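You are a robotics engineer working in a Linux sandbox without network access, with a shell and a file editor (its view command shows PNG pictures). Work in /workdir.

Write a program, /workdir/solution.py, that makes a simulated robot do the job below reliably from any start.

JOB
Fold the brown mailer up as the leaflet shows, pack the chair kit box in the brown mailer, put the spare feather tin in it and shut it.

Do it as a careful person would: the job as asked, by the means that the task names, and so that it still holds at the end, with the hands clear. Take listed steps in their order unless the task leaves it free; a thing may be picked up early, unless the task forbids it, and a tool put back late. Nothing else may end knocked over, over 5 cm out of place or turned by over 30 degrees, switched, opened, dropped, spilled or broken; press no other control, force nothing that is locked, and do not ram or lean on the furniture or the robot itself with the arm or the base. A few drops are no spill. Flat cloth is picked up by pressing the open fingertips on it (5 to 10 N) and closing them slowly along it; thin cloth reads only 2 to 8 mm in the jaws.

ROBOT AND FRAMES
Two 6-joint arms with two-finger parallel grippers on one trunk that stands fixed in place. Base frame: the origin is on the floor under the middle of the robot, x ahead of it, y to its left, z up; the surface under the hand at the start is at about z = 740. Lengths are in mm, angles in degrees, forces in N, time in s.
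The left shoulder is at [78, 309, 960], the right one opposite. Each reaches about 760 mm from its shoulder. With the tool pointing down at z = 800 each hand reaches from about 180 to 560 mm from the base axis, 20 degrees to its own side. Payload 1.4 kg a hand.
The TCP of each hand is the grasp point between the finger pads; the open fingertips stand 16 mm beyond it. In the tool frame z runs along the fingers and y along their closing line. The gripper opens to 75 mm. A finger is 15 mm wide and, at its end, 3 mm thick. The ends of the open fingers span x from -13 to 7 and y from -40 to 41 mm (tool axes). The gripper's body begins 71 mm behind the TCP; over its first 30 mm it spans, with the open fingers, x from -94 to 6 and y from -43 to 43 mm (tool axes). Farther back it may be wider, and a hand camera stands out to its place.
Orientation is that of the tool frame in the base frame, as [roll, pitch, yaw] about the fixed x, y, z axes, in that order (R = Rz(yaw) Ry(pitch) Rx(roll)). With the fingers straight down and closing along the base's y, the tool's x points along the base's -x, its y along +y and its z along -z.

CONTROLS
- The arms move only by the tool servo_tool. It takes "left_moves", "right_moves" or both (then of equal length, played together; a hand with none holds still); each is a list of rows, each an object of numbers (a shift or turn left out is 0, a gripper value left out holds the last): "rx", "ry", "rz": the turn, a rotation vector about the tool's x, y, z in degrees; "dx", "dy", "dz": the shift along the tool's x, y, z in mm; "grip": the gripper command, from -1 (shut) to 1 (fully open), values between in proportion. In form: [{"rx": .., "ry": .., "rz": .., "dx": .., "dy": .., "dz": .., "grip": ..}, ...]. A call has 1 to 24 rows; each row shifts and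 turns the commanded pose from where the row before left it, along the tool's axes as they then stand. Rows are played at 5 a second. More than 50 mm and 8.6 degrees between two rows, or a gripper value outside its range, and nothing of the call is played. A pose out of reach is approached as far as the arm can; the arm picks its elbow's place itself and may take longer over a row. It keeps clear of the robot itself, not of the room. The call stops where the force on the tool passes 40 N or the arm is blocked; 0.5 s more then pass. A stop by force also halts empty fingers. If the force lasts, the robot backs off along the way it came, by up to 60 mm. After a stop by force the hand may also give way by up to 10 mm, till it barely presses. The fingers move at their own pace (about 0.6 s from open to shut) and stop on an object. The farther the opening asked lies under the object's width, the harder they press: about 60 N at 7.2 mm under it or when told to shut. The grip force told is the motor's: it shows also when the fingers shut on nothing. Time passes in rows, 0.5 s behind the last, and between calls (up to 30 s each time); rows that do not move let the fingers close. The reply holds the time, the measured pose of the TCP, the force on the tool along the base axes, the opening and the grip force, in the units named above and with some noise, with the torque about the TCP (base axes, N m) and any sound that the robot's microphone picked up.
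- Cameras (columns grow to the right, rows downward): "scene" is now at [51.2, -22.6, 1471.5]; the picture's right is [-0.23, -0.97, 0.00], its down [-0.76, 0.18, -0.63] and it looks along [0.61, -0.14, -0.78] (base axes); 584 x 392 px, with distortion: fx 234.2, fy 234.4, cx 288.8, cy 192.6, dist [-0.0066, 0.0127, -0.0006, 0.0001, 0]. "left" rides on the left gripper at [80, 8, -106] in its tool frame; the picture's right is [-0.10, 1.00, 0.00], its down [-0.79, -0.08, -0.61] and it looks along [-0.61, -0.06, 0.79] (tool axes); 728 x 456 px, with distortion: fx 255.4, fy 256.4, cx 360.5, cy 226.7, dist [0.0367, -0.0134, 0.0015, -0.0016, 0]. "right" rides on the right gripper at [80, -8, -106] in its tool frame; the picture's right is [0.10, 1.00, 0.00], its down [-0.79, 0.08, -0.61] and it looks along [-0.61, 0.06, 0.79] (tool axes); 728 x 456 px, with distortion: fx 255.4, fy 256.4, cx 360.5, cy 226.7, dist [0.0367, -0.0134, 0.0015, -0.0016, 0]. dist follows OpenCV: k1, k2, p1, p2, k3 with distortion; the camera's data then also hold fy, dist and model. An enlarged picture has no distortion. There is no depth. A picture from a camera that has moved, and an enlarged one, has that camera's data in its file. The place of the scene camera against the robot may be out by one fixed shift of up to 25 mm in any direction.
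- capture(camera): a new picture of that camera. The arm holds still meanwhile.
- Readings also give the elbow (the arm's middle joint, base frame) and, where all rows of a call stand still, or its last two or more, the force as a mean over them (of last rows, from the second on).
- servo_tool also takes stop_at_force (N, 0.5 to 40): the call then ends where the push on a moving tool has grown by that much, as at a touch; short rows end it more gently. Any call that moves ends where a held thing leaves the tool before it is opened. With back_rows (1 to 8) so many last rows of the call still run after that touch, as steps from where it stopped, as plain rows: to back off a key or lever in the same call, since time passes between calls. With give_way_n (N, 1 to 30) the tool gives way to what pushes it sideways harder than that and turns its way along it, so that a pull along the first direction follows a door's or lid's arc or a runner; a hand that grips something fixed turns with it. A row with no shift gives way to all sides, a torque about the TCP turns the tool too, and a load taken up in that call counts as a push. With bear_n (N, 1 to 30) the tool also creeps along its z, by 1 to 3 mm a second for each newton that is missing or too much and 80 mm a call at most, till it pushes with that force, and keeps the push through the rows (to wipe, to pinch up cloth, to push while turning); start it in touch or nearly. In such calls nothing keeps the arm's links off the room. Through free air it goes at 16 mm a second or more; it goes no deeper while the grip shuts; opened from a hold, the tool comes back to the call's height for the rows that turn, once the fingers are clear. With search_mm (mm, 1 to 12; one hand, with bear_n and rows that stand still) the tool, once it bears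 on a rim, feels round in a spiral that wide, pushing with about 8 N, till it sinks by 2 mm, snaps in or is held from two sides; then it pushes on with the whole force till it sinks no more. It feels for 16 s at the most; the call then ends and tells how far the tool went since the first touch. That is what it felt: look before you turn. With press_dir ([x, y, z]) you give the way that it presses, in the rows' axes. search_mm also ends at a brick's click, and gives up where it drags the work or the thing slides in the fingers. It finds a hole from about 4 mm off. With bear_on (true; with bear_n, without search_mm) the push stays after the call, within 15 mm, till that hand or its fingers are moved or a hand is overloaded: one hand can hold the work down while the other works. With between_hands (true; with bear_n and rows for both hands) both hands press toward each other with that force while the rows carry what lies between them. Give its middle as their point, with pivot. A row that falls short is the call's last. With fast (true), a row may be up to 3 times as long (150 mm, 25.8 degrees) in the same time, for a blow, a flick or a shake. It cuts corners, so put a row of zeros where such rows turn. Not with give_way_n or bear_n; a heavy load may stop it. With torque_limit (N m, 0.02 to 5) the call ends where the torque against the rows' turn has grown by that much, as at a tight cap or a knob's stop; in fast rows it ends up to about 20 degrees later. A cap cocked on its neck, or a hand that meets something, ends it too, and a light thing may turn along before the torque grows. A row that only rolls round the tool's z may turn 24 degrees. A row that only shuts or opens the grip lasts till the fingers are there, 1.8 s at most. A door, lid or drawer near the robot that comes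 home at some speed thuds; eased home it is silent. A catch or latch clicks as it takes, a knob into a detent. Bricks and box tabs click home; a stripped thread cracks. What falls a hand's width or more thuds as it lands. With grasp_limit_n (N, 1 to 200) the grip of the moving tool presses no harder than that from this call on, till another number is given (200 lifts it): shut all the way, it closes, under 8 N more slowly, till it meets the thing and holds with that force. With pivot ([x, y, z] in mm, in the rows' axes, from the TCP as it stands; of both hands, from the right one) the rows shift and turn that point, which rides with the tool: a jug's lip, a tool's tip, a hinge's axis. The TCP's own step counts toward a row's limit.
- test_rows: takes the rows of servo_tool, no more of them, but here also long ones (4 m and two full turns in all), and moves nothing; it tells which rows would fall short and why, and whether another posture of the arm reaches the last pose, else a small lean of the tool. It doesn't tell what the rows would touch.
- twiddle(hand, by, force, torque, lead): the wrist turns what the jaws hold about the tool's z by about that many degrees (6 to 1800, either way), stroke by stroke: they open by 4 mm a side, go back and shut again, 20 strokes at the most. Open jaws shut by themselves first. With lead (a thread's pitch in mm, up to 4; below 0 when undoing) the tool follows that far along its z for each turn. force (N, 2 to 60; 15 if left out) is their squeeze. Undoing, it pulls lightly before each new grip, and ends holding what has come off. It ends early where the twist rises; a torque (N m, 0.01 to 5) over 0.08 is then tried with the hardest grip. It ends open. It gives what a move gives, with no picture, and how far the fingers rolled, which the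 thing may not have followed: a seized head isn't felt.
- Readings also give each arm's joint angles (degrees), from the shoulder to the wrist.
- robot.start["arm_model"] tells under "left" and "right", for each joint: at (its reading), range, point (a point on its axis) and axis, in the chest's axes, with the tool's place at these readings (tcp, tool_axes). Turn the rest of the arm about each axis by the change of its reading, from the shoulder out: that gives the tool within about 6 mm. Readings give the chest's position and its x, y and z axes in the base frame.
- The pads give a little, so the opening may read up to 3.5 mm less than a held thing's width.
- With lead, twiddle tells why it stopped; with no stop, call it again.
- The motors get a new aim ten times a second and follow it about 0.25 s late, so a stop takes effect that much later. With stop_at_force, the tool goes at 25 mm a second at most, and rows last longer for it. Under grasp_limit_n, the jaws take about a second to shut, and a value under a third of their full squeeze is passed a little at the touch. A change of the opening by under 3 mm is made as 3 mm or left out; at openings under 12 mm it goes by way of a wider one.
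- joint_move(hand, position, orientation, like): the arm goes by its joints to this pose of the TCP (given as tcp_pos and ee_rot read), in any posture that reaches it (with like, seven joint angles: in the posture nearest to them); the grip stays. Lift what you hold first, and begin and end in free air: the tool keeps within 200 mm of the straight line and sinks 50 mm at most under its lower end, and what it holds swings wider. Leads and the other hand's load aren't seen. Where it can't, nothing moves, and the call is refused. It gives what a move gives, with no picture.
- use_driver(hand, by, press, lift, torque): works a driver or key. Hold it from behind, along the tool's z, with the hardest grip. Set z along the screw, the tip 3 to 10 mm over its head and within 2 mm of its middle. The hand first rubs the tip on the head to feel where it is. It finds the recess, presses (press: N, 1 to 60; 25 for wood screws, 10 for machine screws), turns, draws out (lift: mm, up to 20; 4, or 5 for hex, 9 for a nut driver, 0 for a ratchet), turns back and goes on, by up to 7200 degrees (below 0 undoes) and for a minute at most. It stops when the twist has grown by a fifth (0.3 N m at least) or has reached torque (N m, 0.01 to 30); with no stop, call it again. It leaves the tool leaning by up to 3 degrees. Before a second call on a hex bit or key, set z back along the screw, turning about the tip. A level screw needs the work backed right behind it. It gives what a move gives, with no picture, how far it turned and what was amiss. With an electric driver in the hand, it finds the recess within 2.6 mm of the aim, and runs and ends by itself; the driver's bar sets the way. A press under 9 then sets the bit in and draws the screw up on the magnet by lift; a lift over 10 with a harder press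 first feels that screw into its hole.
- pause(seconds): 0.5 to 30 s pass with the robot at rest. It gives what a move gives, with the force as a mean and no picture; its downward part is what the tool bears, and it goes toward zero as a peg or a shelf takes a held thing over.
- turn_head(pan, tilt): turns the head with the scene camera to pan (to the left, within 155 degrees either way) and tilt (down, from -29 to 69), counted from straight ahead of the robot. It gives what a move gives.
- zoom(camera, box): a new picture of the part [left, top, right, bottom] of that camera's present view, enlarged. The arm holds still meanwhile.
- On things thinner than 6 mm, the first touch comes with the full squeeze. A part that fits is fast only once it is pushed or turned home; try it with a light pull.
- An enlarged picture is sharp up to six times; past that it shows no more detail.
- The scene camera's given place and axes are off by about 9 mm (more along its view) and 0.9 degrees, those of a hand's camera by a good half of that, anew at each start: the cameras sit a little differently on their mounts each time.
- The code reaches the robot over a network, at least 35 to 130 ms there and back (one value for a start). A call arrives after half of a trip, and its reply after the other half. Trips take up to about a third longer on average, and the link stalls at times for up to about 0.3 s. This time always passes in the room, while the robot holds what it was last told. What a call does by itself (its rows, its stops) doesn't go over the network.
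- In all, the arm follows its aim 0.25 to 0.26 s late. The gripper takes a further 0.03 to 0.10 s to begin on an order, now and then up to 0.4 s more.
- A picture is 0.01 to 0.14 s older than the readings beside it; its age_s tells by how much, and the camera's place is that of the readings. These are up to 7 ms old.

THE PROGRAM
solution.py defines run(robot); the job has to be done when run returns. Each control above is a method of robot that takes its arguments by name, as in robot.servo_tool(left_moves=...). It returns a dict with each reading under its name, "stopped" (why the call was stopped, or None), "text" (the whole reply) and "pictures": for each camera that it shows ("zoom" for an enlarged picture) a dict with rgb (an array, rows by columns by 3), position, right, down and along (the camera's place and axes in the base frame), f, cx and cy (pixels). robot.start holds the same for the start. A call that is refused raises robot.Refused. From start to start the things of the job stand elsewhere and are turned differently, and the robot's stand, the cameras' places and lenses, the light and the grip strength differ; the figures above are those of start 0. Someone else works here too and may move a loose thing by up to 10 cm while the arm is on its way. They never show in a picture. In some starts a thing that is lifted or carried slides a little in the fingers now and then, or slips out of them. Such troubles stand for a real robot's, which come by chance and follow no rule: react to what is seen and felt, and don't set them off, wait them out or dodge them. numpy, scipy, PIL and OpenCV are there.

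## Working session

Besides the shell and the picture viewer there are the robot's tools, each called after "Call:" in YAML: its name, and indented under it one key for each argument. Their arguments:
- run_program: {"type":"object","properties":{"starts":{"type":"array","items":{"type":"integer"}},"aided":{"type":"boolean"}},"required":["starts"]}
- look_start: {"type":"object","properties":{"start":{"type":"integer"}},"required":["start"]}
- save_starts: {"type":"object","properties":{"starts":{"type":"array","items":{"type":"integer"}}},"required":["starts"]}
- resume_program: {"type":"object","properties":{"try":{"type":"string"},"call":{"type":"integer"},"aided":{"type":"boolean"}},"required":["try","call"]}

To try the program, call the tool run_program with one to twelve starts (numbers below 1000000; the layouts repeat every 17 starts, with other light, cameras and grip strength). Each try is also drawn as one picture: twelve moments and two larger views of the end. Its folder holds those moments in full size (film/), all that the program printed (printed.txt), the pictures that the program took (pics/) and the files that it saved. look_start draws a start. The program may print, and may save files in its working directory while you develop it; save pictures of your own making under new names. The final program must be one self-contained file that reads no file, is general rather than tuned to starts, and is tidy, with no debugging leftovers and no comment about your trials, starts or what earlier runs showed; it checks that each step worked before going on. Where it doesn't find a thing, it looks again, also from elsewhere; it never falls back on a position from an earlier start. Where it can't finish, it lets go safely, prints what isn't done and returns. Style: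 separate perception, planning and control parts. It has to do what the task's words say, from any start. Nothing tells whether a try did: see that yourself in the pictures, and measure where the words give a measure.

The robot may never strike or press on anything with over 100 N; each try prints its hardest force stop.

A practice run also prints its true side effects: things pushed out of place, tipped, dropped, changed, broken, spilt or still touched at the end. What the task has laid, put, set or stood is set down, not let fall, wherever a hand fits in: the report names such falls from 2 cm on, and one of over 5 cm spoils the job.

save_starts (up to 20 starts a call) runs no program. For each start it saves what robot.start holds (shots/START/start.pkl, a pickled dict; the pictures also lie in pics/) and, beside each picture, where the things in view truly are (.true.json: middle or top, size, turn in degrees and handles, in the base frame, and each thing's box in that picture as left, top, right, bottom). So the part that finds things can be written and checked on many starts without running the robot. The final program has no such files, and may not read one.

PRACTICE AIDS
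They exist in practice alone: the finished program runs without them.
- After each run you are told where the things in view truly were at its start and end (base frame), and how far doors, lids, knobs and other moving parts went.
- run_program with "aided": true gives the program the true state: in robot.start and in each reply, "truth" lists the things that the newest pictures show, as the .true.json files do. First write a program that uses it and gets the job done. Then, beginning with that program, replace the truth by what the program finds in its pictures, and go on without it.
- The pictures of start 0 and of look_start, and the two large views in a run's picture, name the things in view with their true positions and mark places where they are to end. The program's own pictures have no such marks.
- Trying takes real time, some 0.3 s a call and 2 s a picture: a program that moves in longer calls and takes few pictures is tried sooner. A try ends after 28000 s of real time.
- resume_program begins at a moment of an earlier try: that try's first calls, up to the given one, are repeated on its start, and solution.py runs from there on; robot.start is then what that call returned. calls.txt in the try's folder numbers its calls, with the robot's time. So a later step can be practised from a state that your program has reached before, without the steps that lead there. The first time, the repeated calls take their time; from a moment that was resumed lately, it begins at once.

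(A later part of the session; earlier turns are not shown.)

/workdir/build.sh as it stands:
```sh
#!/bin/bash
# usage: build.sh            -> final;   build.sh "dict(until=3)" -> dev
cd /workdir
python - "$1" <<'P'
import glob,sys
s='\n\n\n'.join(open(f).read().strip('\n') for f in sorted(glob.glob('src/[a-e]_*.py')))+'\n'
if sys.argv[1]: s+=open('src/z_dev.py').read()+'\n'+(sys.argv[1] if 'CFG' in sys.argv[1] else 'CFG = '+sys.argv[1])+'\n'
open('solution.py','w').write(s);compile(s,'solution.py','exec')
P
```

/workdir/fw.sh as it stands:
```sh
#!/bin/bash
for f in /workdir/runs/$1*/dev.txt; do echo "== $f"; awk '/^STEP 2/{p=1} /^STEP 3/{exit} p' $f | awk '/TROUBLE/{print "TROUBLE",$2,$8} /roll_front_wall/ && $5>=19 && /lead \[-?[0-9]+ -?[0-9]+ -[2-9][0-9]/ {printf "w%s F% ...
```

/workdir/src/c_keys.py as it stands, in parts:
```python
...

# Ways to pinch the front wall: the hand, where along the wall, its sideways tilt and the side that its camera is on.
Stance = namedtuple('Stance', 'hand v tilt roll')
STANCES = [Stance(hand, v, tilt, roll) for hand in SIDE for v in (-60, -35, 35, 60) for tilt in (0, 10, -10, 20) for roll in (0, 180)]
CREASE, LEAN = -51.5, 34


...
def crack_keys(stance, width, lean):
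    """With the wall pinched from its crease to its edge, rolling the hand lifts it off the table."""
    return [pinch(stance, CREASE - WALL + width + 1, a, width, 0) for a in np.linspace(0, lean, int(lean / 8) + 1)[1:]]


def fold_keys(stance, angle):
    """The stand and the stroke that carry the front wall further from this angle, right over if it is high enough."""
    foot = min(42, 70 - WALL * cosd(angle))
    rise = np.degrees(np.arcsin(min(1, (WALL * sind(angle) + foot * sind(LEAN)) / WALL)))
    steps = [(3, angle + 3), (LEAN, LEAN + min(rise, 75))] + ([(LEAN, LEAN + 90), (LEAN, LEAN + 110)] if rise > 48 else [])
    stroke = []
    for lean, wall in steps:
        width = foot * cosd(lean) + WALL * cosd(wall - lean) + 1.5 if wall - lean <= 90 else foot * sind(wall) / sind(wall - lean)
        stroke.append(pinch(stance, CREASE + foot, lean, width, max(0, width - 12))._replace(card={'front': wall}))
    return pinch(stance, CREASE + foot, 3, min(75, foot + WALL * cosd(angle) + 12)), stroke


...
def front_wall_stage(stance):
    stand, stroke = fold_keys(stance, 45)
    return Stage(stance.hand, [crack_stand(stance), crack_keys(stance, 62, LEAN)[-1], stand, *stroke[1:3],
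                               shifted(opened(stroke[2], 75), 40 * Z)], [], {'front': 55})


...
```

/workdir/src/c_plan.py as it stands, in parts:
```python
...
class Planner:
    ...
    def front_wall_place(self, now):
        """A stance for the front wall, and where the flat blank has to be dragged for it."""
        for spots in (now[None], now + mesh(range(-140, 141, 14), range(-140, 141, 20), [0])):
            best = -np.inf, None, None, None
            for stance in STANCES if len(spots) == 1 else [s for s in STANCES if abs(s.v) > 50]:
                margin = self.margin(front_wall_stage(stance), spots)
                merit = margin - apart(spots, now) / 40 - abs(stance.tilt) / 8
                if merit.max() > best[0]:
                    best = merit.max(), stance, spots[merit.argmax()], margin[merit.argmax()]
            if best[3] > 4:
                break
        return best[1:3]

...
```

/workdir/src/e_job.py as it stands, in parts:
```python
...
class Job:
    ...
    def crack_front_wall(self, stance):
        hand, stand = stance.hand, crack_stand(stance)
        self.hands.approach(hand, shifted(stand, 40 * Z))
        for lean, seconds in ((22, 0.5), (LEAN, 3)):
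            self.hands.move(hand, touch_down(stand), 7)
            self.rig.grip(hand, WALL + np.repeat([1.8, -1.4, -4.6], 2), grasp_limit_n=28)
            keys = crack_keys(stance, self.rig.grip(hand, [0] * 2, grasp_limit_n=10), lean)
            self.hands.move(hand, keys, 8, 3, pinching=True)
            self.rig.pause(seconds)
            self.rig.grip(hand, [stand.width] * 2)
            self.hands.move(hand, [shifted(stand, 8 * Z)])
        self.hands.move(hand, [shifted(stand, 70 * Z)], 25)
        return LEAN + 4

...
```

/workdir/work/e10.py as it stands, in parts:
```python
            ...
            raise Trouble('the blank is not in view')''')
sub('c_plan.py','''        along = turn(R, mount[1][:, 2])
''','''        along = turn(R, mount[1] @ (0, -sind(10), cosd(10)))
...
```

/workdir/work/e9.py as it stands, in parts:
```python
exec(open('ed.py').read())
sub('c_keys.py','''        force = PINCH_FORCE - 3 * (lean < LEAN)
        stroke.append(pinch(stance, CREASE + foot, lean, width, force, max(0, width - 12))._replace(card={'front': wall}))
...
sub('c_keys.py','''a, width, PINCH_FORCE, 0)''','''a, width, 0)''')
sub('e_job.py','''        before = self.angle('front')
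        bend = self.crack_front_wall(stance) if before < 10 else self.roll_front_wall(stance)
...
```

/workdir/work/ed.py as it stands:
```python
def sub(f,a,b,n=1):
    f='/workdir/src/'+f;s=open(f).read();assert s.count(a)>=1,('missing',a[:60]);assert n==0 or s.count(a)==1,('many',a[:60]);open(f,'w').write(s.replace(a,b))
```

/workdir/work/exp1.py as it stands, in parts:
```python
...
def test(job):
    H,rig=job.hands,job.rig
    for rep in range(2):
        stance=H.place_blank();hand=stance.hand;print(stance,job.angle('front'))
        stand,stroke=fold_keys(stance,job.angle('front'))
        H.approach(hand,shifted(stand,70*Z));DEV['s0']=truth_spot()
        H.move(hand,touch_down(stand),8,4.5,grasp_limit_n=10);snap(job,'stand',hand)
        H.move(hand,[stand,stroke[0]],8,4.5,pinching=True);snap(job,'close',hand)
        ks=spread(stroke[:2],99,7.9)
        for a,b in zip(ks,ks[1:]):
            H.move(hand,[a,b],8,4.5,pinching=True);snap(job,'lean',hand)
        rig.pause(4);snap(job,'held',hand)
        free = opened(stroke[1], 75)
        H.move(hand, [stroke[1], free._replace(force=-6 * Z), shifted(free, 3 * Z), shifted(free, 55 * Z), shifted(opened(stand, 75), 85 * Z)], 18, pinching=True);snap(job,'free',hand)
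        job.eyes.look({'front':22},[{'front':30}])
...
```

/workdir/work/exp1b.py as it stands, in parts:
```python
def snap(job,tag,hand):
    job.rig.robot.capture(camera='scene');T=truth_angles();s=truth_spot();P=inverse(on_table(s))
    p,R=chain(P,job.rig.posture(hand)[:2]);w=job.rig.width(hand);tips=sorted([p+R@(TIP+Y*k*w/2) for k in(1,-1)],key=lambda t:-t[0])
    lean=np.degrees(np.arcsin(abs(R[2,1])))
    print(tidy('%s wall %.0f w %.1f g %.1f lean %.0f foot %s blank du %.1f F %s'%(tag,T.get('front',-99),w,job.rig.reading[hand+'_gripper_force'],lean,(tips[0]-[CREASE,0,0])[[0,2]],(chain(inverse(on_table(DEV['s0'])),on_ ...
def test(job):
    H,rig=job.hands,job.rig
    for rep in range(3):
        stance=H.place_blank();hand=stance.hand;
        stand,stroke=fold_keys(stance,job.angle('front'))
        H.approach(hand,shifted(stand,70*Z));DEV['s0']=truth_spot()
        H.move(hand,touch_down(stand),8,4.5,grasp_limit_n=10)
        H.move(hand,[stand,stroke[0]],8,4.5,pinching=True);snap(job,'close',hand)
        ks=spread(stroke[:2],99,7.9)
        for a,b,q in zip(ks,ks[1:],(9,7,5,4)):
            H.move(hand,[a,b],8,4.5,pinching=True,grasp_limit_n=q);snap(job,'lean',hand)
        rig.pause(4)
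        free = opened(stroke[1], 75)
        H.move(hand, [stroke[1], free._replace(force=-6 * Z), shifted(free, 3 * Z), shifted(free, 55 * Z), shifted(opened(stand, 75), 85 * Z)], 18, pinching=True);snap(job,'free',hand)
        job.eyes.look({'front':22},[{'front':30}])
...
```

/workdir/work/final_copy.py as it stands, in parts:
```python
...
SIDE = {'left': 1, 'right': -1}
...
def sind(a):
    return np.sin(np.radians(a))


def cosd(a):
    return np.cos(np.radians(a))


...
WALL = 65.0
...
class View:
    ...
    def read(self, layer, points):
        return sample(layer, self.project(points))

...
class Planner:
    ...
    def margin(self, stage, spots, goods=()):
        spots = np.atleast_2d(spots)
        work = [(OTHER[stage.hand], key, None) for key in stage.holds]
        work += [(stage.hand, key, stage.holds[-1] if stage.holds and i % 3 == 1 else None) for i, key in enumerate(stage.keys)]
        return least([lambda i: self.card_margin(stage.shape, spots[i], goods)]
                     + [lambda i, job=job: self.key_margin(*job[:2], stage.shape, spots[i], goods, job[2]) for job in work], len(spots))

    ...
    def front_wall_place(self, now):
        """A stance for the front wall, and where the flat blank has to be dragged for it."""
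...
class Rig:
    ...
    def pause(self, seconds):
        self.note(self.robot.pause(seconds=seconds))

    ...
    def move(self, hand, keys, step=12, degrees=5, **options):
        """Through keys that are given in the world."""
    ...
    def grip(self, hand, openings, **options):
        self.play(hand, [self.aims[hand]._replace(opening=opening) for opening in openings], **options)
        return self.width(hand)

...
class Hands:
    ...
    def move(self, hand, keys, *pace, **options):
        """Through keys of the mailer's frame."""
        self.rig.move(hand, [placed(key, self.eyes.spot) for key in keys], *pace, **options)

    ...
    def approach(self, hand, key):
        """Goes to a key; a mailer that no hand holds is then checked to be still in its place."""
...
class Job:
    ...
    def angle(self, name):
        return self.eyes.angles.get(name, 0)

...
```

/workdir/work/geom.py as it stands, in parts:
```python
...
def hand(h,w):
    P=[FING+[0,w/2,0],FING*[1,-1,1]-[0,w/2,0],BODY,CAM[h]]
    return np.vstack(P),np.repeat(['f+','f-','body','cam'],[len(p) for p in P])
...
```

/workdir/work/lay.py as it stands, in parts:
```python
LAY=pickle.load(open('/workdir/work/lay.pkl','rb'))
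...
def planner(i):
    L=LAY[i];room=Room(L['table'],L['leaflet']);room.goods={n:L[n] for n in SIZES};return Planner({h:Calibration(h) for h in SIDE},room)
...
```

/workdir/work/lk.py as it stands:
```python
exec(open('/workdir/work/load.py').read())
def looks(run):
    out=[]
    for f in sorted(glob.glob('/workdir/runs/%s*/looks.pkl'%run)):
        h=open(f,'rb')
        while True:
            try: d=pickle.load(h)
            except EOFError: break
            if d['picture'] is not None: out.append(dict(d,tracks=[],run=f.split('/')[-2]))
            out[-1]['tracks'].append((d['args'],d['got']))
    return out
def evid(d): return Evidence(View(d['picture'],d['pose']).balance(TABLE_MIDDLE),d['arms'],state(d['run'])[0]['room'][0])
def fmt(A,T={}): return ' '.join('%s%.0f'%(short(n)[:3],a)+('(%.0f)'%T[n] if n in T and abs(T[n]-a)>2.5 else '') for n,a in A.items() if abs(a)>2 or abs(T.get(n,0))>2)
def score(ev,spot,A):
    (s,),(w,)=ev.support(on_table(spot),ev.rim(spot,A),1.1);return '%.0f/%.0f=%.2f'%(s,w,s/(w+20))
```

```bash
cd /workdir; python - <<'P'
s=open('work/exp1.py').read()
s=s.replace('range(2)','range(3)').replace("        H.approach(hand","        stroke=[k._replace(grip=0) for k in stroke]\n        H.approach(hand")
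s=s.replace("H.move(hand,[stand,stroke[0]],8,4.5,pinching=True)","H.move(hand,[stand,stroke[0]._replace(grip=75)],8,4.5,pinching=True);rig.grip(hand,[0]*3,pinching=True)")
s=s.replace("rig.pause(4);snap(job,'held',hand)","rig.pause(4)").replace(";snap(job,'stand',hand)","").replace("print(stance,job.angle('front'))","")
open('work/exp1b.py','w').write(s)
P
./build.sh "$(cat work/exp1b.py)"
```

```text
(no output)
```

Call:
resume_program:
  try: "112_start64"
  call: 85
  aided: true

```text
start 64: the program ran to its end; ended at 234 s after 57 calls; force stops 0; side effects: none; picture: runs/116_start64/film.png
truly, at the start (base frame, mm): brown mailer middle [357.0, -107.0, 741.0], turned -42.0 degrees; chair kit box middle [374.0, 287.0, 751.0], turned 113.0 degrees; brown mailer inside top [360.0, -104.0, 743.0], turned -42.0 degrees; spare feather tin middle [321.0, 175.0, 749.0], turned -100.0 degrees; brown mailer left lid wing middle [383.0, 94.0, 741.0], turned to 0.0 degrees (shut 90.0, open 0.0); brown mailer front wall middle [301.0, -169.0, 741.0], turned to 0.0 degrees (shut 90.0, open 0.0); brown mailer left back ear middle [322.0, 37.0, 741.0], turned to 0.0 degrees (shut 90.0, open 0.0); brown mailer left front ear middle [211.0, -86.0, 741.0], turned to -0.0 degrees (shut 90.0, open 0.0); brown mailer left outer wall middle [256.0, -16.0, 741.0], turned to -0.0 degrees (shut 90.0, open 0.0); brown mailer back wall middle [414.0, -44.0, 741.0], turned to -0.0 degrees (shut 90.0, open 0.0); brown mailer left wall top middle [230.0, 8.0, 741.0], turned to -0.0 degrees (shut 90.0, open 0.0); brown mailer right front ear middle [393.0, -250.0, 741.0], turned to -0.0 degrees (shut 90.0, open 0.0); brown mailer left inner wall middle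 [204.0, 32.0, 741.0], turned to -0.0 degrees (shut 90.0, open 0.0); brown mailer right outer wall middle [458.0, -198.0, 741.0], turned to -0.0 degrees (shut 90.0, open 0.0); brown mailer tuck flap middle [522.0, 76.0, 741.0], turned to -0.0 degrees (shut 90.0, open 0.0); brown mailer lid middle [469.0, 17.0, 741.0], turned to -0.0 degrees (shut 90.0, open 0.0)
truly, at the end (base frame, mm): brown mailer middle [325.0, -112.0, 742.0], turned -41.0 degrees; chair kit box middle [374.0, 287.0, 751.0], turned 113.0 degrees; brown mailer inside top [328.0, -109.0, 743.0], turned -41.0 degrees; spare feather tin middle [321.0, 175.0, 749.0], turned -100.0 degrees; brown mailer front wall middle [274.0, -170.0, 760.0], turned to 34.3 degrees (shut 90.0, open 0.0); brown mailer right front ear middle [367.0, -250.0, 759.0], turned to 0.1 degrees (shut 90.0, open 0.0); brown mailer right outer wall middle [427.0, -201.0, 742.0], turned to 0.5 degrees (shut 90.0, open 0.0); brown mailer left front ear middle [182.0, -89.0, 759.0], turned to 0.0 degrees (shut 90.0, open 0.0); brown mailer right wall top middle [454.0, -225.0, 742.0], turned to -0.1 degrees (shut 90.0, open 0.0); brown mailer back wall middle [380.0, -48.0, 742.0], turned to -0.0 degrees (shut 90.0, open 0.0); brown mailer right back ear middle [472.0, -130.0, 742.0], turned to 0.2 degrees (shut 90.0, open 0.0); brown mailer left outer wall middle [223.0, -22.0, 742.0], turned to 0.1 degrees (shut 90.0, open 0.0); brown mailer right inner wall middle [481.0, -248.0, 742.0], turned to -0.1 degrees (shut 90.0, open 0.0); brown mailer left wall top middle [196.0, 1.0, 742.0], turned to -0.1 degrees (shut 90.0, open 0.0); brown mailer left back ear middle [287.0, 31.0, 742.0], turned to 0.1 degrees (shut 90.0, open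 0.0); brown mailer lid middle [434.0, 14.0, 741.0], turned to 0.0 degrees (shut 90.0, open 0.0)
truly, parts that move: brown mailer left lid wing turns from 90 (shut) to 0 (open) degrees: 0 at the start, 0 to 0 on the way, 0 at the end; brown mailer front wall turns from 90 (shut) to 0 (open) degrees: 0 at the start, 0 to 62.2 on the way, 34.3 at the end; brown mailer left back ear turns from 90 (shut) to 0 (open) degrees: 0 at the start, 0 to 0.1 on the way, 0.1 at the end; brown mailer left front ear turns from 90 (shut) to 0 (open) degrees: -0 at the start, -0 to -0 on the way, 0 at the end; brown mailer left outer wall turns from 90 (shut) to 0 (open) degrees: -0 at the start, -0 to 0.3 on the way, 0.1 at the end; brown mailer back wall turns from 90 (shut) to 0 (open) degrees: -0 at the start, -0 to -0 on the way, -0 at the end; brown mailer left wall top turns from 90 (shut) to 0 (open) degrees: -0 at the start, -0.1 to -0 on the way, -0.1 at the end; brown mailer right front ear turns from 90 (shut) to 0 (open) degrees: -0 at the start, -0 to 0.1 on the way, 0.1 at the end
close wall 19 w 70.7 g 13.1 lean 3 foot [8.4 4.4] blank du 0.0 F [-3 -1 19]
lean wall 28 w 69.9 g 8.8 lean 10 foot [8.7 4.4] blank du 0.0 F [-7 -0 21]
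lean wall 36 w 66.4 g 6.2 lean 19 foot [6.7 4.7] blank du 0.7 F [-2 -1 18]
lean wall 42 w 59.9 g 14.3 lean 26 foot [-0.2 4.9] blank du 4.2 F [-3 -1 18]
lean wall 49 w 59.7 g 12.6 lean 34 foot [0.4 4.6] blank du 4.2 F [-4 -0 17]
free wall 26 w 75.1 g 0.1 lean 3 foot [5 88.3] blank du 3.6 F [-0 1 0]
close wall 26 w 69.4 g 13.2 lean 3 foot [10.2 4.4] blank du 0.0 F [-4 -2 18]
lean wall 35 w 68.3 g 8.1 lean 10 foot [10.8 4.7] blank du 0.0 F [-5 -1 18]
lean wall 45 w 66.4 g 7.9 lean 18 foot [10.7 4.3] blank du 0.0 F [-3 -0 18]
lean wall 54 w 64.3 g 6.5 lean 26 foot [10.6 4.5] blank du 0.0 F [-2 -1 18]
lean wall 57 w 57.0 g 17.8 lean 34 foot [1.8 4.9] blank du 5.0 F [-4 0 18]
free wall 29 w 74.5 g 0.1 lean 3 foot [5 88] blank du 5.6 F [-1 2 -1]
close wall 31 w 69.4 g 7.9 lean 3 foot [13.6 4.7] blank du -0.7 F [-3 -2 17]
lean wall 41 w 67.2 g 8.5 lean 10 foot [13.8 4.8] blank du -0.7 F [-4 -2 19]
lean wall 51 w 65.1 g 6.7 lean 18 foot [13.9 4.4] blank du -0.7 F [-4 -1 18]
lean wall 54 w 55.6 g 14.9 lean 26 foot [1.6 5 ] blank du 6.4 F [-2 -2 17]
lean wall 62 w 55.1 g 12.2 lean 34 foot [2 4.4] blank du 6.4 F [-6 1 17]
free wall 34 w 75.1 g 0.0 lean 3 foot [6 88.5] blank du 6.4 F [2 -1 -0]
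```

```bash
cd /workdir; sed -i 's/grasp_limit_n=10/grasp_limit_n=5.5/' work/exp1b.py; ./build.sh "$(cat work/exp1b.py)"
```

```text
(no output)
```

Call:
resume_program:
  try: "112_start64"
  call: 85
  aided: true

```text
start 64: the program ran to its end; ended at 232 s after 57 calls; force stops 0; side effects: none; picture: runs/117_start64/film.png
truly, at the start (base frame, mm): brown mailer middle [357.0, -107.0, 741.0], turned -42.0 degrees; chair kit box middle [374.0, 287.0, 751.0], turned 113.0 degrees; brown mailer inside top [360.0, -104.0, 743.0], turned -42.0 degrees; spare feather tin middle [321.0, 175.0, 749.0], turned -100.0 degrees; brown mailer left lid wing middle [383.0, 94.0, 741.0], turned to 0.0 degrees (shut 90.0, open 0.0); brown mailer front wall middle [301.0, -169.0, 741.0], turned to 0.0 degrees (shut 90.0, open 0.0); brown mailer left back ear middle [322.0, 37.0, 741.0], turned to 0.0 degrees (shut 90.0, open 0.0); brown mailer left front ear middle [211.0, -86.0, 741.0], turned to -0.0 degrees (shut 90.0, open 0.0); brown mailer left outer wall middle [256.0, -16.0, 741.0], turned to -0.0 degrees (shut 90.0, open 0.0); brown mailer back wall middle [414.0, -44.0, 741.0], turned to -0.0 degrees (shut 90.0, open 0.0); brown mailer left wall top middle [230.0, 8.0, 741.0], turned to -0.0 degrees (shut 90.0, open 0.0); brown mailer right front ear middle [393.0, -250.0, 741.0], turned to -0.0 degrees (shut 90.0, open 0.0); brown mailer left inner wall middle [204.0, 32.0, 741.0], turned to -0.0 degrees (shut 90.0, open 0.0); brown mailer right outer wall middle [458.0, -198.0, 741.0], turned to -0.0 degrees (shut 90.0, open 0.0); brown mailer tuck flap middle [522.0, 76.0, 741.0], turned to -0.0 degrees (shut 90.0, open 0.0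); brown mailer lid middle [469.0, 17.0, 741.0], turned to -0.0 degrees (shut 90.0, open 0.0)
truly, at the end (base frame, mm): brown mailer middle [324.0, -113.0, 742.0], turned -41.0 degrees; chair kit box middle [374.0, 287.0, 751.0], turned 113.0 degrees; brown mailer inside top [327.0, -110.0, 743.0], turned -41.0 degrees; spare feather tin middle [321.0, 175.0, 749.0], turned -100.0 degrees; brown mailer front wall middle [273.0, -172.0, 761.0], turned to 37.3 degrees (shut 90.0, open 0.0); brown mailer right front ear middle [367.0, -251.0, 760.0], turned to 0.1 degrees (shut 90.0, open 0.0); brown mailer right outer wall middle [427.0, -203.0, 742.0], turned to 0.7 degrees (shut 90.0, open 0.0); brown mailer left front ear middle [182.0, -90.0, 760.0], turned to 0.0 degrees (shut 90.0, open 0.0); brown mailer right wall top middle [454.0, -226.0, 742.0], turned to -0.1 degrees (shut 90.0, open 0.0); brown mailer back wall middle [379.0, -50.0, 742.0], turned to -0.0 degrees (shut 90.0, open 0.0); brown mailer right back ear middle [471.0, -132.0, 742.0], turned to 0.0 degrees (shut 90.0, open 0.0); brown mailer left outer wall middle [222.0, -24.0, 742.0], turned to 0.2 degrees (shut 90.0, open 0.0); brown mailer right inner wall middle [480.0, -249.0, 743.0], turned to -0.1 degrees (shut 90.0, open 0.0); brown mailer left wall top middle [195.0, -1.0, 742.0], turned to -0.1 degrees (shut 90.0, open 0.0); brown mailer left back ear middle [286.0, 29.0, 742.0], turned to 0.2 degrees (shut 90.0, open 0.0); brown mailer lid middle [433.0, 12.0, 742.0], turned to 0.0 degrees (shut 90.0, open 0.0)
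truly, parts that move: brown mailer left lid wing turns from 90 (shut) to 0 (open) degrees: 0 at the start, 0 to 0 on the way, 0 at the end; brown mailer front wall turns from 90 (shut) to 0 (open) degrees: 0 at the start, 0 to 67.2 on the way, 37.3 at the end; brown mailer left back ear turns from 90 (shut) to 0 (open) degrees: 0 at the start, 0 to 0.2 on the way, 0.2 at the end; brown mailer left front ear turns from 90 (shut) to 0 (open) degrees: -0 at the start, -0 to -0 on the way, 0 at the end; brown mailer left outer wall turns from 90 (shut) to 0 (open) degrees: -0 at the start, -0 to 0.4 on the way, 0.2 at the end; brown mailer back wall turns from 90 (shut) to 0 (open) degrees: -0 at the start, -0 to 0.1 on the way, -0 at the end; brown mailer left wall top turns from 90 (shut) to 0 (open) degrees: -0 at the start, -0.1 to -0 on the way, -0.1 at the end; brown mailer right front ear turns from 90 (shut) to 0 (open) degrees: -0 at the start, -0 to 0.1 on the way, 0.1 at the end
close wall 20 w 68.9 g 8.2 lean 3 foot [7.4 4.5] blank du 0.0 F [-3 -2 19]
lean wall 28 w 68.3 g 5.7 lean 10 foot [7.8 4.6] blank du 0.0 F [-7 -0 19]
lean wall 36 w 62.4 g 5.5 lean 18 foot [2.5 4.6] blank du 2.8 F [-1 -1 18]
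lean wall 44 w 59.9 g 5.7 lean 26 foot [1.4 5.2] blank du 2.8 F [0 -3 15]
lean wall 51 w 59.4 g 8.8 lean 34 foot [1.6 4.7] blank du 2.8 F [-4 0 16]
free wall 26 w 74.8 g 0.2 lean 3 foot [5.9 87.8] blank du 2.8 F [2 -2 -0]
close wall 28 w 59.4 g 7.1 lean 3 foot [1.3 4.5] blank du 3.6 F [-2 -2 17]
lean wall 36 w 59.1 g 5.5 lean 11 foot [1.9 4.7] blank du 3.6 F [-4 -1 18]
lean wall 44 w 56.7 g 19.0 lean 19 foot [1.3 4.9] blank du 3.6 F [2 -2 17]
lean wall 52 w 56.7 g 5.9 lean 27 foot [1.8 4.6] blank du 3.6 F [-4 0 17]
lean wall 60 w 56.7 g 4.7 lean 35 foot [2.5 4.1] blank du 3.6 F [-4 -0 17]
free wall 32 w 75.1 g 0.0 lean 3 foot [9.4 87.8] blank du 3.6 F [2 -1 1]
close wall 36 w 69.1 g 4.1 lean 3 foot [15.8 4.5] blank du 0.0 F [-2 -3 19]
lean wall 45 w 65.1 g 4.4 lean 10 foot [13.5 4.8] blank du 0.7 F [-4 -1 18]
lean wall 55 w 61.0 g 4.1 lean 18 foot [11.9 4.8] blank du 1.4 F [-3 -1 17]
lean wall 59 w 52.9 g 7.1 lean 27 foot [1.1 4.9] blank du 7.8 F [-1 -2 17]
lean wall 67 w 52.9 g 6.5 lean 35 foot [2 4.4] blank du 7.8 F [-3 -0 16]
free wall 37 w 74.8 g 0.1 lean 3 foot [7.3 88.3] blank du 7.8 F [0 1 -1]
```

```bash
cd /workdir; ./build.sh "LEAN=44
CFG=dict(resume=('112_start64',85),until=3,fails=3)"; cd work; cat > t4.py <<'P'
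exec(open('lk.py').read());exec(open('lay.py').read())
for i in range(17):
    P=planner(i);L=LAY[i];now=np.array(L['spot'] if 'spot' in L else L['blank'],float);o=[]
    for LEAN in (34,40,46):
        st,goal=P.front_wall_place(now);o.append('%s%d,%d,%d %s m%.0f'%(st.hand[0],st.v,st.tilt,st.roll,(goal-now)[:2].round(),P.margin(front_wall_stage(st),goal)[0]))
    print(i,now,' | '.join(o))
P
timeout 500 python t4.py
```

```text
0 [ 408. -193.  -10.] r-60,0,180 [0. 0.] m10 | r-35,20,180 [0. 0.] m10 | r60,20,180 [-42. -60.] m9
1 [ 457. -191.  -66.] r-60,0,0 [0. 0.] m10 | r-60,0,0 [0. 0.] m10 | r-60,0,0 [0. 0.] m10
2 [ 306. -139.   -9.] r60,0,0 [ 28. -20.] m10 | r60,10,0 [ 42. -20.] m10 | r60,20,180 [  56. -100.] m9
3 [ 274. -166.    5.] r-60,0,0 [84.  0.] m10 | r-60,20,180 [70.  0.] m10 | r-60,20,180 [ 56. -20.] m5
4 [ 349. -184.  -22.] r-35,0,0 [0. 0.] m10 | r-35,0,0 [0. 0.] m10 | r35,10,0 [0. 0.] m9
5 [333. -86. -14.] r35,0,0 [0. 0.] m10 | r60,10,0 [0. 0.] m10 | r60,20,0 [0. 0.] m10
6 [ 439. -318.  -22.] r-35,20,180 [0. 0.] m10 | r60,20,180 [0. 0.] m5 | r60,10,0 [-112.   80.] m10
7 [408. -96.   1.] r-60,10,180 [0. 0.] m9 | r-35,20,180 [0. 0.] m6 | r-60,20,180 [-56. -20.] m7
8 [ 416. -217.   32.] r-35,-10,0 [0. 0.] m10 | r-60,0,180 [-98. -20.] m10 | l60,20,0 [-28.   0.] m10
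9 [ 445. -173.   -7.] r-35,20,180 [0. 0.] m10 | r60,10,0 [-98.   0.] m10 | r-60,20,180 [-70.  60.] m9
10 [ 395. -289.   14.] r35,0,0 [0. 0.] m10 | r-60,-10,0 [0. 0.] m5 | r-60,-10,180 [ -70. -100.] m9
11 [ 262. -310.    3.] r-60,0,180 [ 84. -20.] m10 | r-60,0,180 [  42. -100.] m10 | r-60,-10,180 [  56. -120.] m6
12 [ 329. -244.   -1.] r60,-10,0 [ 14. -20.] m10 | r-60,20,180 [14.  0.] m9 | r60,20,180 [ 14. -60.] m6
13 [ 357. -107.   48.] r-60,0,180 [-28. -40.] m10 | r-60,0,180 [ -28. -120.] m10 | r-60,-10,180 [ -28. -140.] m10
14 [326. -97.  -5.] r60,0,0 [0. 0.] m5 | r60,20,0 [28.  0.] m10 | r60,20,0 [14. 20.] m9
15 [ 264. -251.   23.] r-60,0,180 [56.  0.] m10 | r-60,0,180 [56.  0.] m10 | r-60,0,180 [  42. -100.] m8
16 [ 348. -336.   44.] r-60,0,180 [0. 0.] m10 | r-60,0,180 [0. 0.] m10 | r-60,-10,180 [0. 0.] m10
```

Call:
resume_program:
  try: "112_start64"
  call: 85
  aided: true

```text
start 64: the program ran to its end; ended at 214 s after 27 calls; force stops 0; side effects: none; picture: runs/118_start64/film.png
truly, at the start (base frame, mm): brown mailer middle [357.0, -107.0, 741.0], turned -42.0 degrees; chair kit box middle [374.0, 287.0, 751.0], turned 113.0 degrees; brown mailer inside top [360.0, -104.0, 743.0], turned -42.0 degrees; spare feather tin middle [321.0, 175.0, 749.0], turned -100.0 degrees; brown mailer left lid wing middle [383.0, 94.0, 741.0], turned to 0.0 degrees (shut 90.0, open 0.0); brown mailer front wall middle [301.0, -169.0, 741.0], turned to 0.0 degrees (shut 90.0, open 0.0); brown mailer left back ear middle [322.0, 37.0, 741.0], turned to 0.0 degrees (shut 90.0, open 0.0); brown mailer left front ear middle [211.0, -86.0, 741.0], turned to -0.0 degrees (shut 90.0, open 0.0); brown mailer left outer wall middle [256.0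, -16.0, 741.0], turned to -0.0 degrees (shut 90.0, open 0.0); brown mailer back wall middle [414.0, -44.0, 741.0], turned to -0.0 degrees (shut 90.0, open 0.0); brown mailer left wall top middle [230.0, 8.0, 741.0], turned to -0.0 degrees (shut 90.0, open 0.0); brown mailer right front ear middle [393.0, -250.0, 741.0], turned to -0.0 degrees (shut 90.0, open 0.0); brown mailer left inner wall middle [204.0, 32.0, 741.0], turned to -0.0 degrees (shut 90.0, open 0.0); brown mailer right outer wall middle [458.0, -198.0, 741.0], turned to -0.0 degrees (shut 90.0, open 0.0); brown mailer tuck flap middle [522.0, 76.0, 741.0], turned to -0.0 degrees (shut 90.0, open 0.0); brown mailer lid middle [469.0, 17.0, 741.0], turned to -0.0 degrees (shut 90.0, open 0.0)
truly, at the end (base frame, mm): brown mailer middle [335.0, -186.0, 742.0], turned -40.0 degrees; chair kit box middle [374.0, 287.0, 751.0], turned 113.0 degrees; brown mailer inside top [337.0, -183.0, 743.0], turned -40.0 degrees; spare feather tin middle [321.0, 175.0, 749.0], turned -100.0 degrees; brown mailer front wall middle [298.0, -230.0, 773.0], turned to 79.9 degrees (shut 90.0, open 0.0); brown mailer right front ear middle [391.0, -309.0, 772.0], turned to -1.4 degrees (shut 90.0, open 0.0); brown mailer right outer wall middle [439.0, -274.0, 742.0], turned to 0.1 degrees (shut 90.0, open 0.0); brown mailer left front ear middle [204.0, -151.0, 772.0], turned to -1.4 degrees (shut 90.0, open 0.0); brown mailer back wall middle [389.0, -122.0, 742.0], turned to 0.0 degrees (shut 90.0, open 0.0); brown mailer right wall top middle [466.0, -297.0, 742.0], turned to -0.1 degrees (shut 90.0, open 0.0); brown mailer right back ear middle [482.0, -202.0, 742.0], turned to 0.3 degrees (shut 90.0, open 0.0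); brown mailer left outer wall middle [231.0, -98.0, 742.0], turned to 0.1 degrees (shut 90.0, open 0.0); brown mailer right inner wall middle [493.0, -319.0, 742.0], turned to -0.1 degrees (shut 90.0, open 0.0); brown mailer left back ear middle [294.0, -44.0, 742.0], turned to 0.3 degrees (shut 90.0, open 0.0); brown mailer left wall top middle [203.0, -75.0, 742.0], turned to -0.0 degrees (shut 90.0, open 0.0); brown mailer lid middle [442.0, -59.0, 742.0], turned to -0.0 degrees (shut 90.0, open 0.0)
truly, parts that move: brown mailer left lid wing turns from 90 (shut) to 0 (open) degrees: 0 at the start, 0 to 0 on the way, 0 at the end; brown mailer front wall turns from 90 (shut) to 0 (open) degrees: 0 at the start, 0 to 137.7 on the way, 79.9 at the end; brown mailer left back ear turns from 90 (shut) to 0 (open) degrees: 0 at the start, 0 to 0.3 on the way, 0.3 at the end; brown mailer left front ear turns from 90 (shut) to 0 (open) degrees: -0 at the start, -4.1 to -0 on the way, -1.4 at the end; brown mailer left outer wall turns from 90 (shut) to 0 (open) degrees: -0 at the start, -0 to 0.3 on the way, 0.1 at the end; brown mailer back wall turns from 90 (shut) to 0 (open) degrees: -0 at the start, -0 to -0 on the way, 0 at the end; brown mailer left wall top turns from 90 (shut) to 0 (open) degrees: -0 at the start, -0.1 to -0 on the way, -0 at the end; brown mailer right front ear turns from 90 (shut) to 0 (open) degrees: -0 at the start, -4.1 to 0.1 on the way, -1.4 at the end
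2 2 2 GAVE UP until
```

```bash
cd /workdir; ./fw.sh 118
```

```text
== /workdir/runs/118_start64/dev.txt
w59.9 F[-4,17] [333 -191 49] fr33 | w53.7 F[1,14] [336 -185 50] fr43 | w2.7 F[-3,14] [336 -184 50] fr80 |
```

```bash
cd /workdir/work; python - <<'P'
exec(open('ed.py').read())
sub('c_keys.py',"""# Ways to pinch the front wall: the hand, where along the wall, its sideways tilt and the side that its camera is on.
Stance = namedtuple('Stance', 'hand v tilt roll')
STANCES = [Stance(hand, v, tilt, roll) for hand in SIDE for v in (-60, -35, 35, 60) for tilt in (0, 10, -10, 20) for roll in (0, 180)]
CREASE, LEAN = -51.5, 34
""","""# Ways to pinch the front wall: the hand, where along the wall, its sideways tilt, the side that its camera is on,
# and how far it leans inward at the end of a stroke.
Stance = namedtuple('Stance', 'hand v tilt roll lean')
STANCES = [Stance(*way) for way in product(SIDE, (-60, -35, 35, 60), (0, 10, -10, 20), (0, 180), (43, 38))]
CREASE = -51.5
""")
sub('c_keys.py',"""    foot = min(42, 70 - WALL * cosd(angle))
    rise = np.degrees(np.arcsin(min(1, (WALL * sind(angle) + foot * sind(LEAN)) / WALL)))
    steps = [(3, angle + 3), (LEAN, LEAN + min(rise, 75))] + ([(LEAN, LEAN + 90), (LEAN, LEAN + 110)] if rise > 48 else [])
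""","""    foot, most = min(42, 70 - WALL * cosd(angle)), stance.lean
    rise = np.degrees(np.arcsin(min(1, (WALL * sind(angle) + foot * sind(most)) / WALL)))
    steps = [(3, angle + 3), (most, most + min(rise, 75))] + ([(most, most + 90), (most, most + 105)] if rise > 50 else [])
""")
sub('c_keys.py',"crack_keys(stance, 62, LEAN)[-1]","crack_keys(stance, 62, stance.lean)[-1]")
sub('e_job.py',"((22, 0.5), (LEAN, 3))","((22, 0.5), (stance.lean, 3))")
sub('e_job.py',"return LEAN + 4","return stance.lean + 4")
sub('c_plan.py',"- abs(stance.tilt) / 8","- abs(stance.tilt) / 8 + stance.lean / 2.5")
P
cat > t4.py <<'P'
exec(open('lk.py').read());exec(open('lay.py').read())
for i in range(17):
    P=planner(i);L=LAY[i];now=np.array(L['spot'] if 'spot' in L else L['blank'],float);o=[];t=time.time()
    st,goal=P.front_wall_place(now);o.append('%s%d,%d,%d,%d %s m%.0f'%(st.hand[0],st.v,st.tilt,st.roll,st.lean,(goal-now)[:2].round(),P.margin(front_wall_stage(st),goal)[0]))
    print(i,now,' | '.join(o),'%.1f'%(time.time()-t))
P
timeout 500 python t4.py; cd ..; ./build.sh "dict(until=3,fails=9)"
```

```text
0 [ 408. -193.  -10.] r-60,20,180,38 [0. 0.] m10 0.9
1 [ 457. -191.  -66.] r-60,0,0,43 [0. 0.] m10 0.6
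2 [ 306. -139.   -9.] r-60,0,0,38 [ 56. -40.] m10 2.9
3 [ 274. -166.    5.] l60,20,0,43 [70. 40.] m10 3.1
4 [ 349. -184.  -22.] r-35,0,0,43 [0. 0.] m10 0.7
5 [333. -86. -14.] r60,10,0,43 [0. 0.] m10 0.8
6 [ 439. -318.  -22.] r60,20,180,38 [0. 0.] m8 0.9
7 [408. -96.   1.] r-35,20,180,38 [0. 0.] m9 0.8
8 [ 416. -217.   32.] r-35,-10,0,38 [0. 0.] m5 0.9
9 [ 445. -173.   -7.] r35,20,180,38 [0. 0.] m6 0.8
10 [ 395. -289.   14.] r-60,-10,0,38 [0. 0.] m8 0.9
11 [ 262. -310.    3.] r-60,-10,180,43 [  56. -120.] m10 2.9
12 [ 329. -244.   -1.] r-60,20,180,38 [14.  0.] m10 2.9
13 [ 357. -107.   48.] r-60,-10,180,43 [ -28. -100.] m10 3.4
14 [326. -97.  -5.] r60,20,0,43 [28.  0.] m10 3.6
15 [ 264. -251.   23.] r-60,0,180,43 [  42. -100.] m10 2.7
16 [ 348. -336.   44.] r-35,0,180,43 [0. 0.] m10 0.6
```

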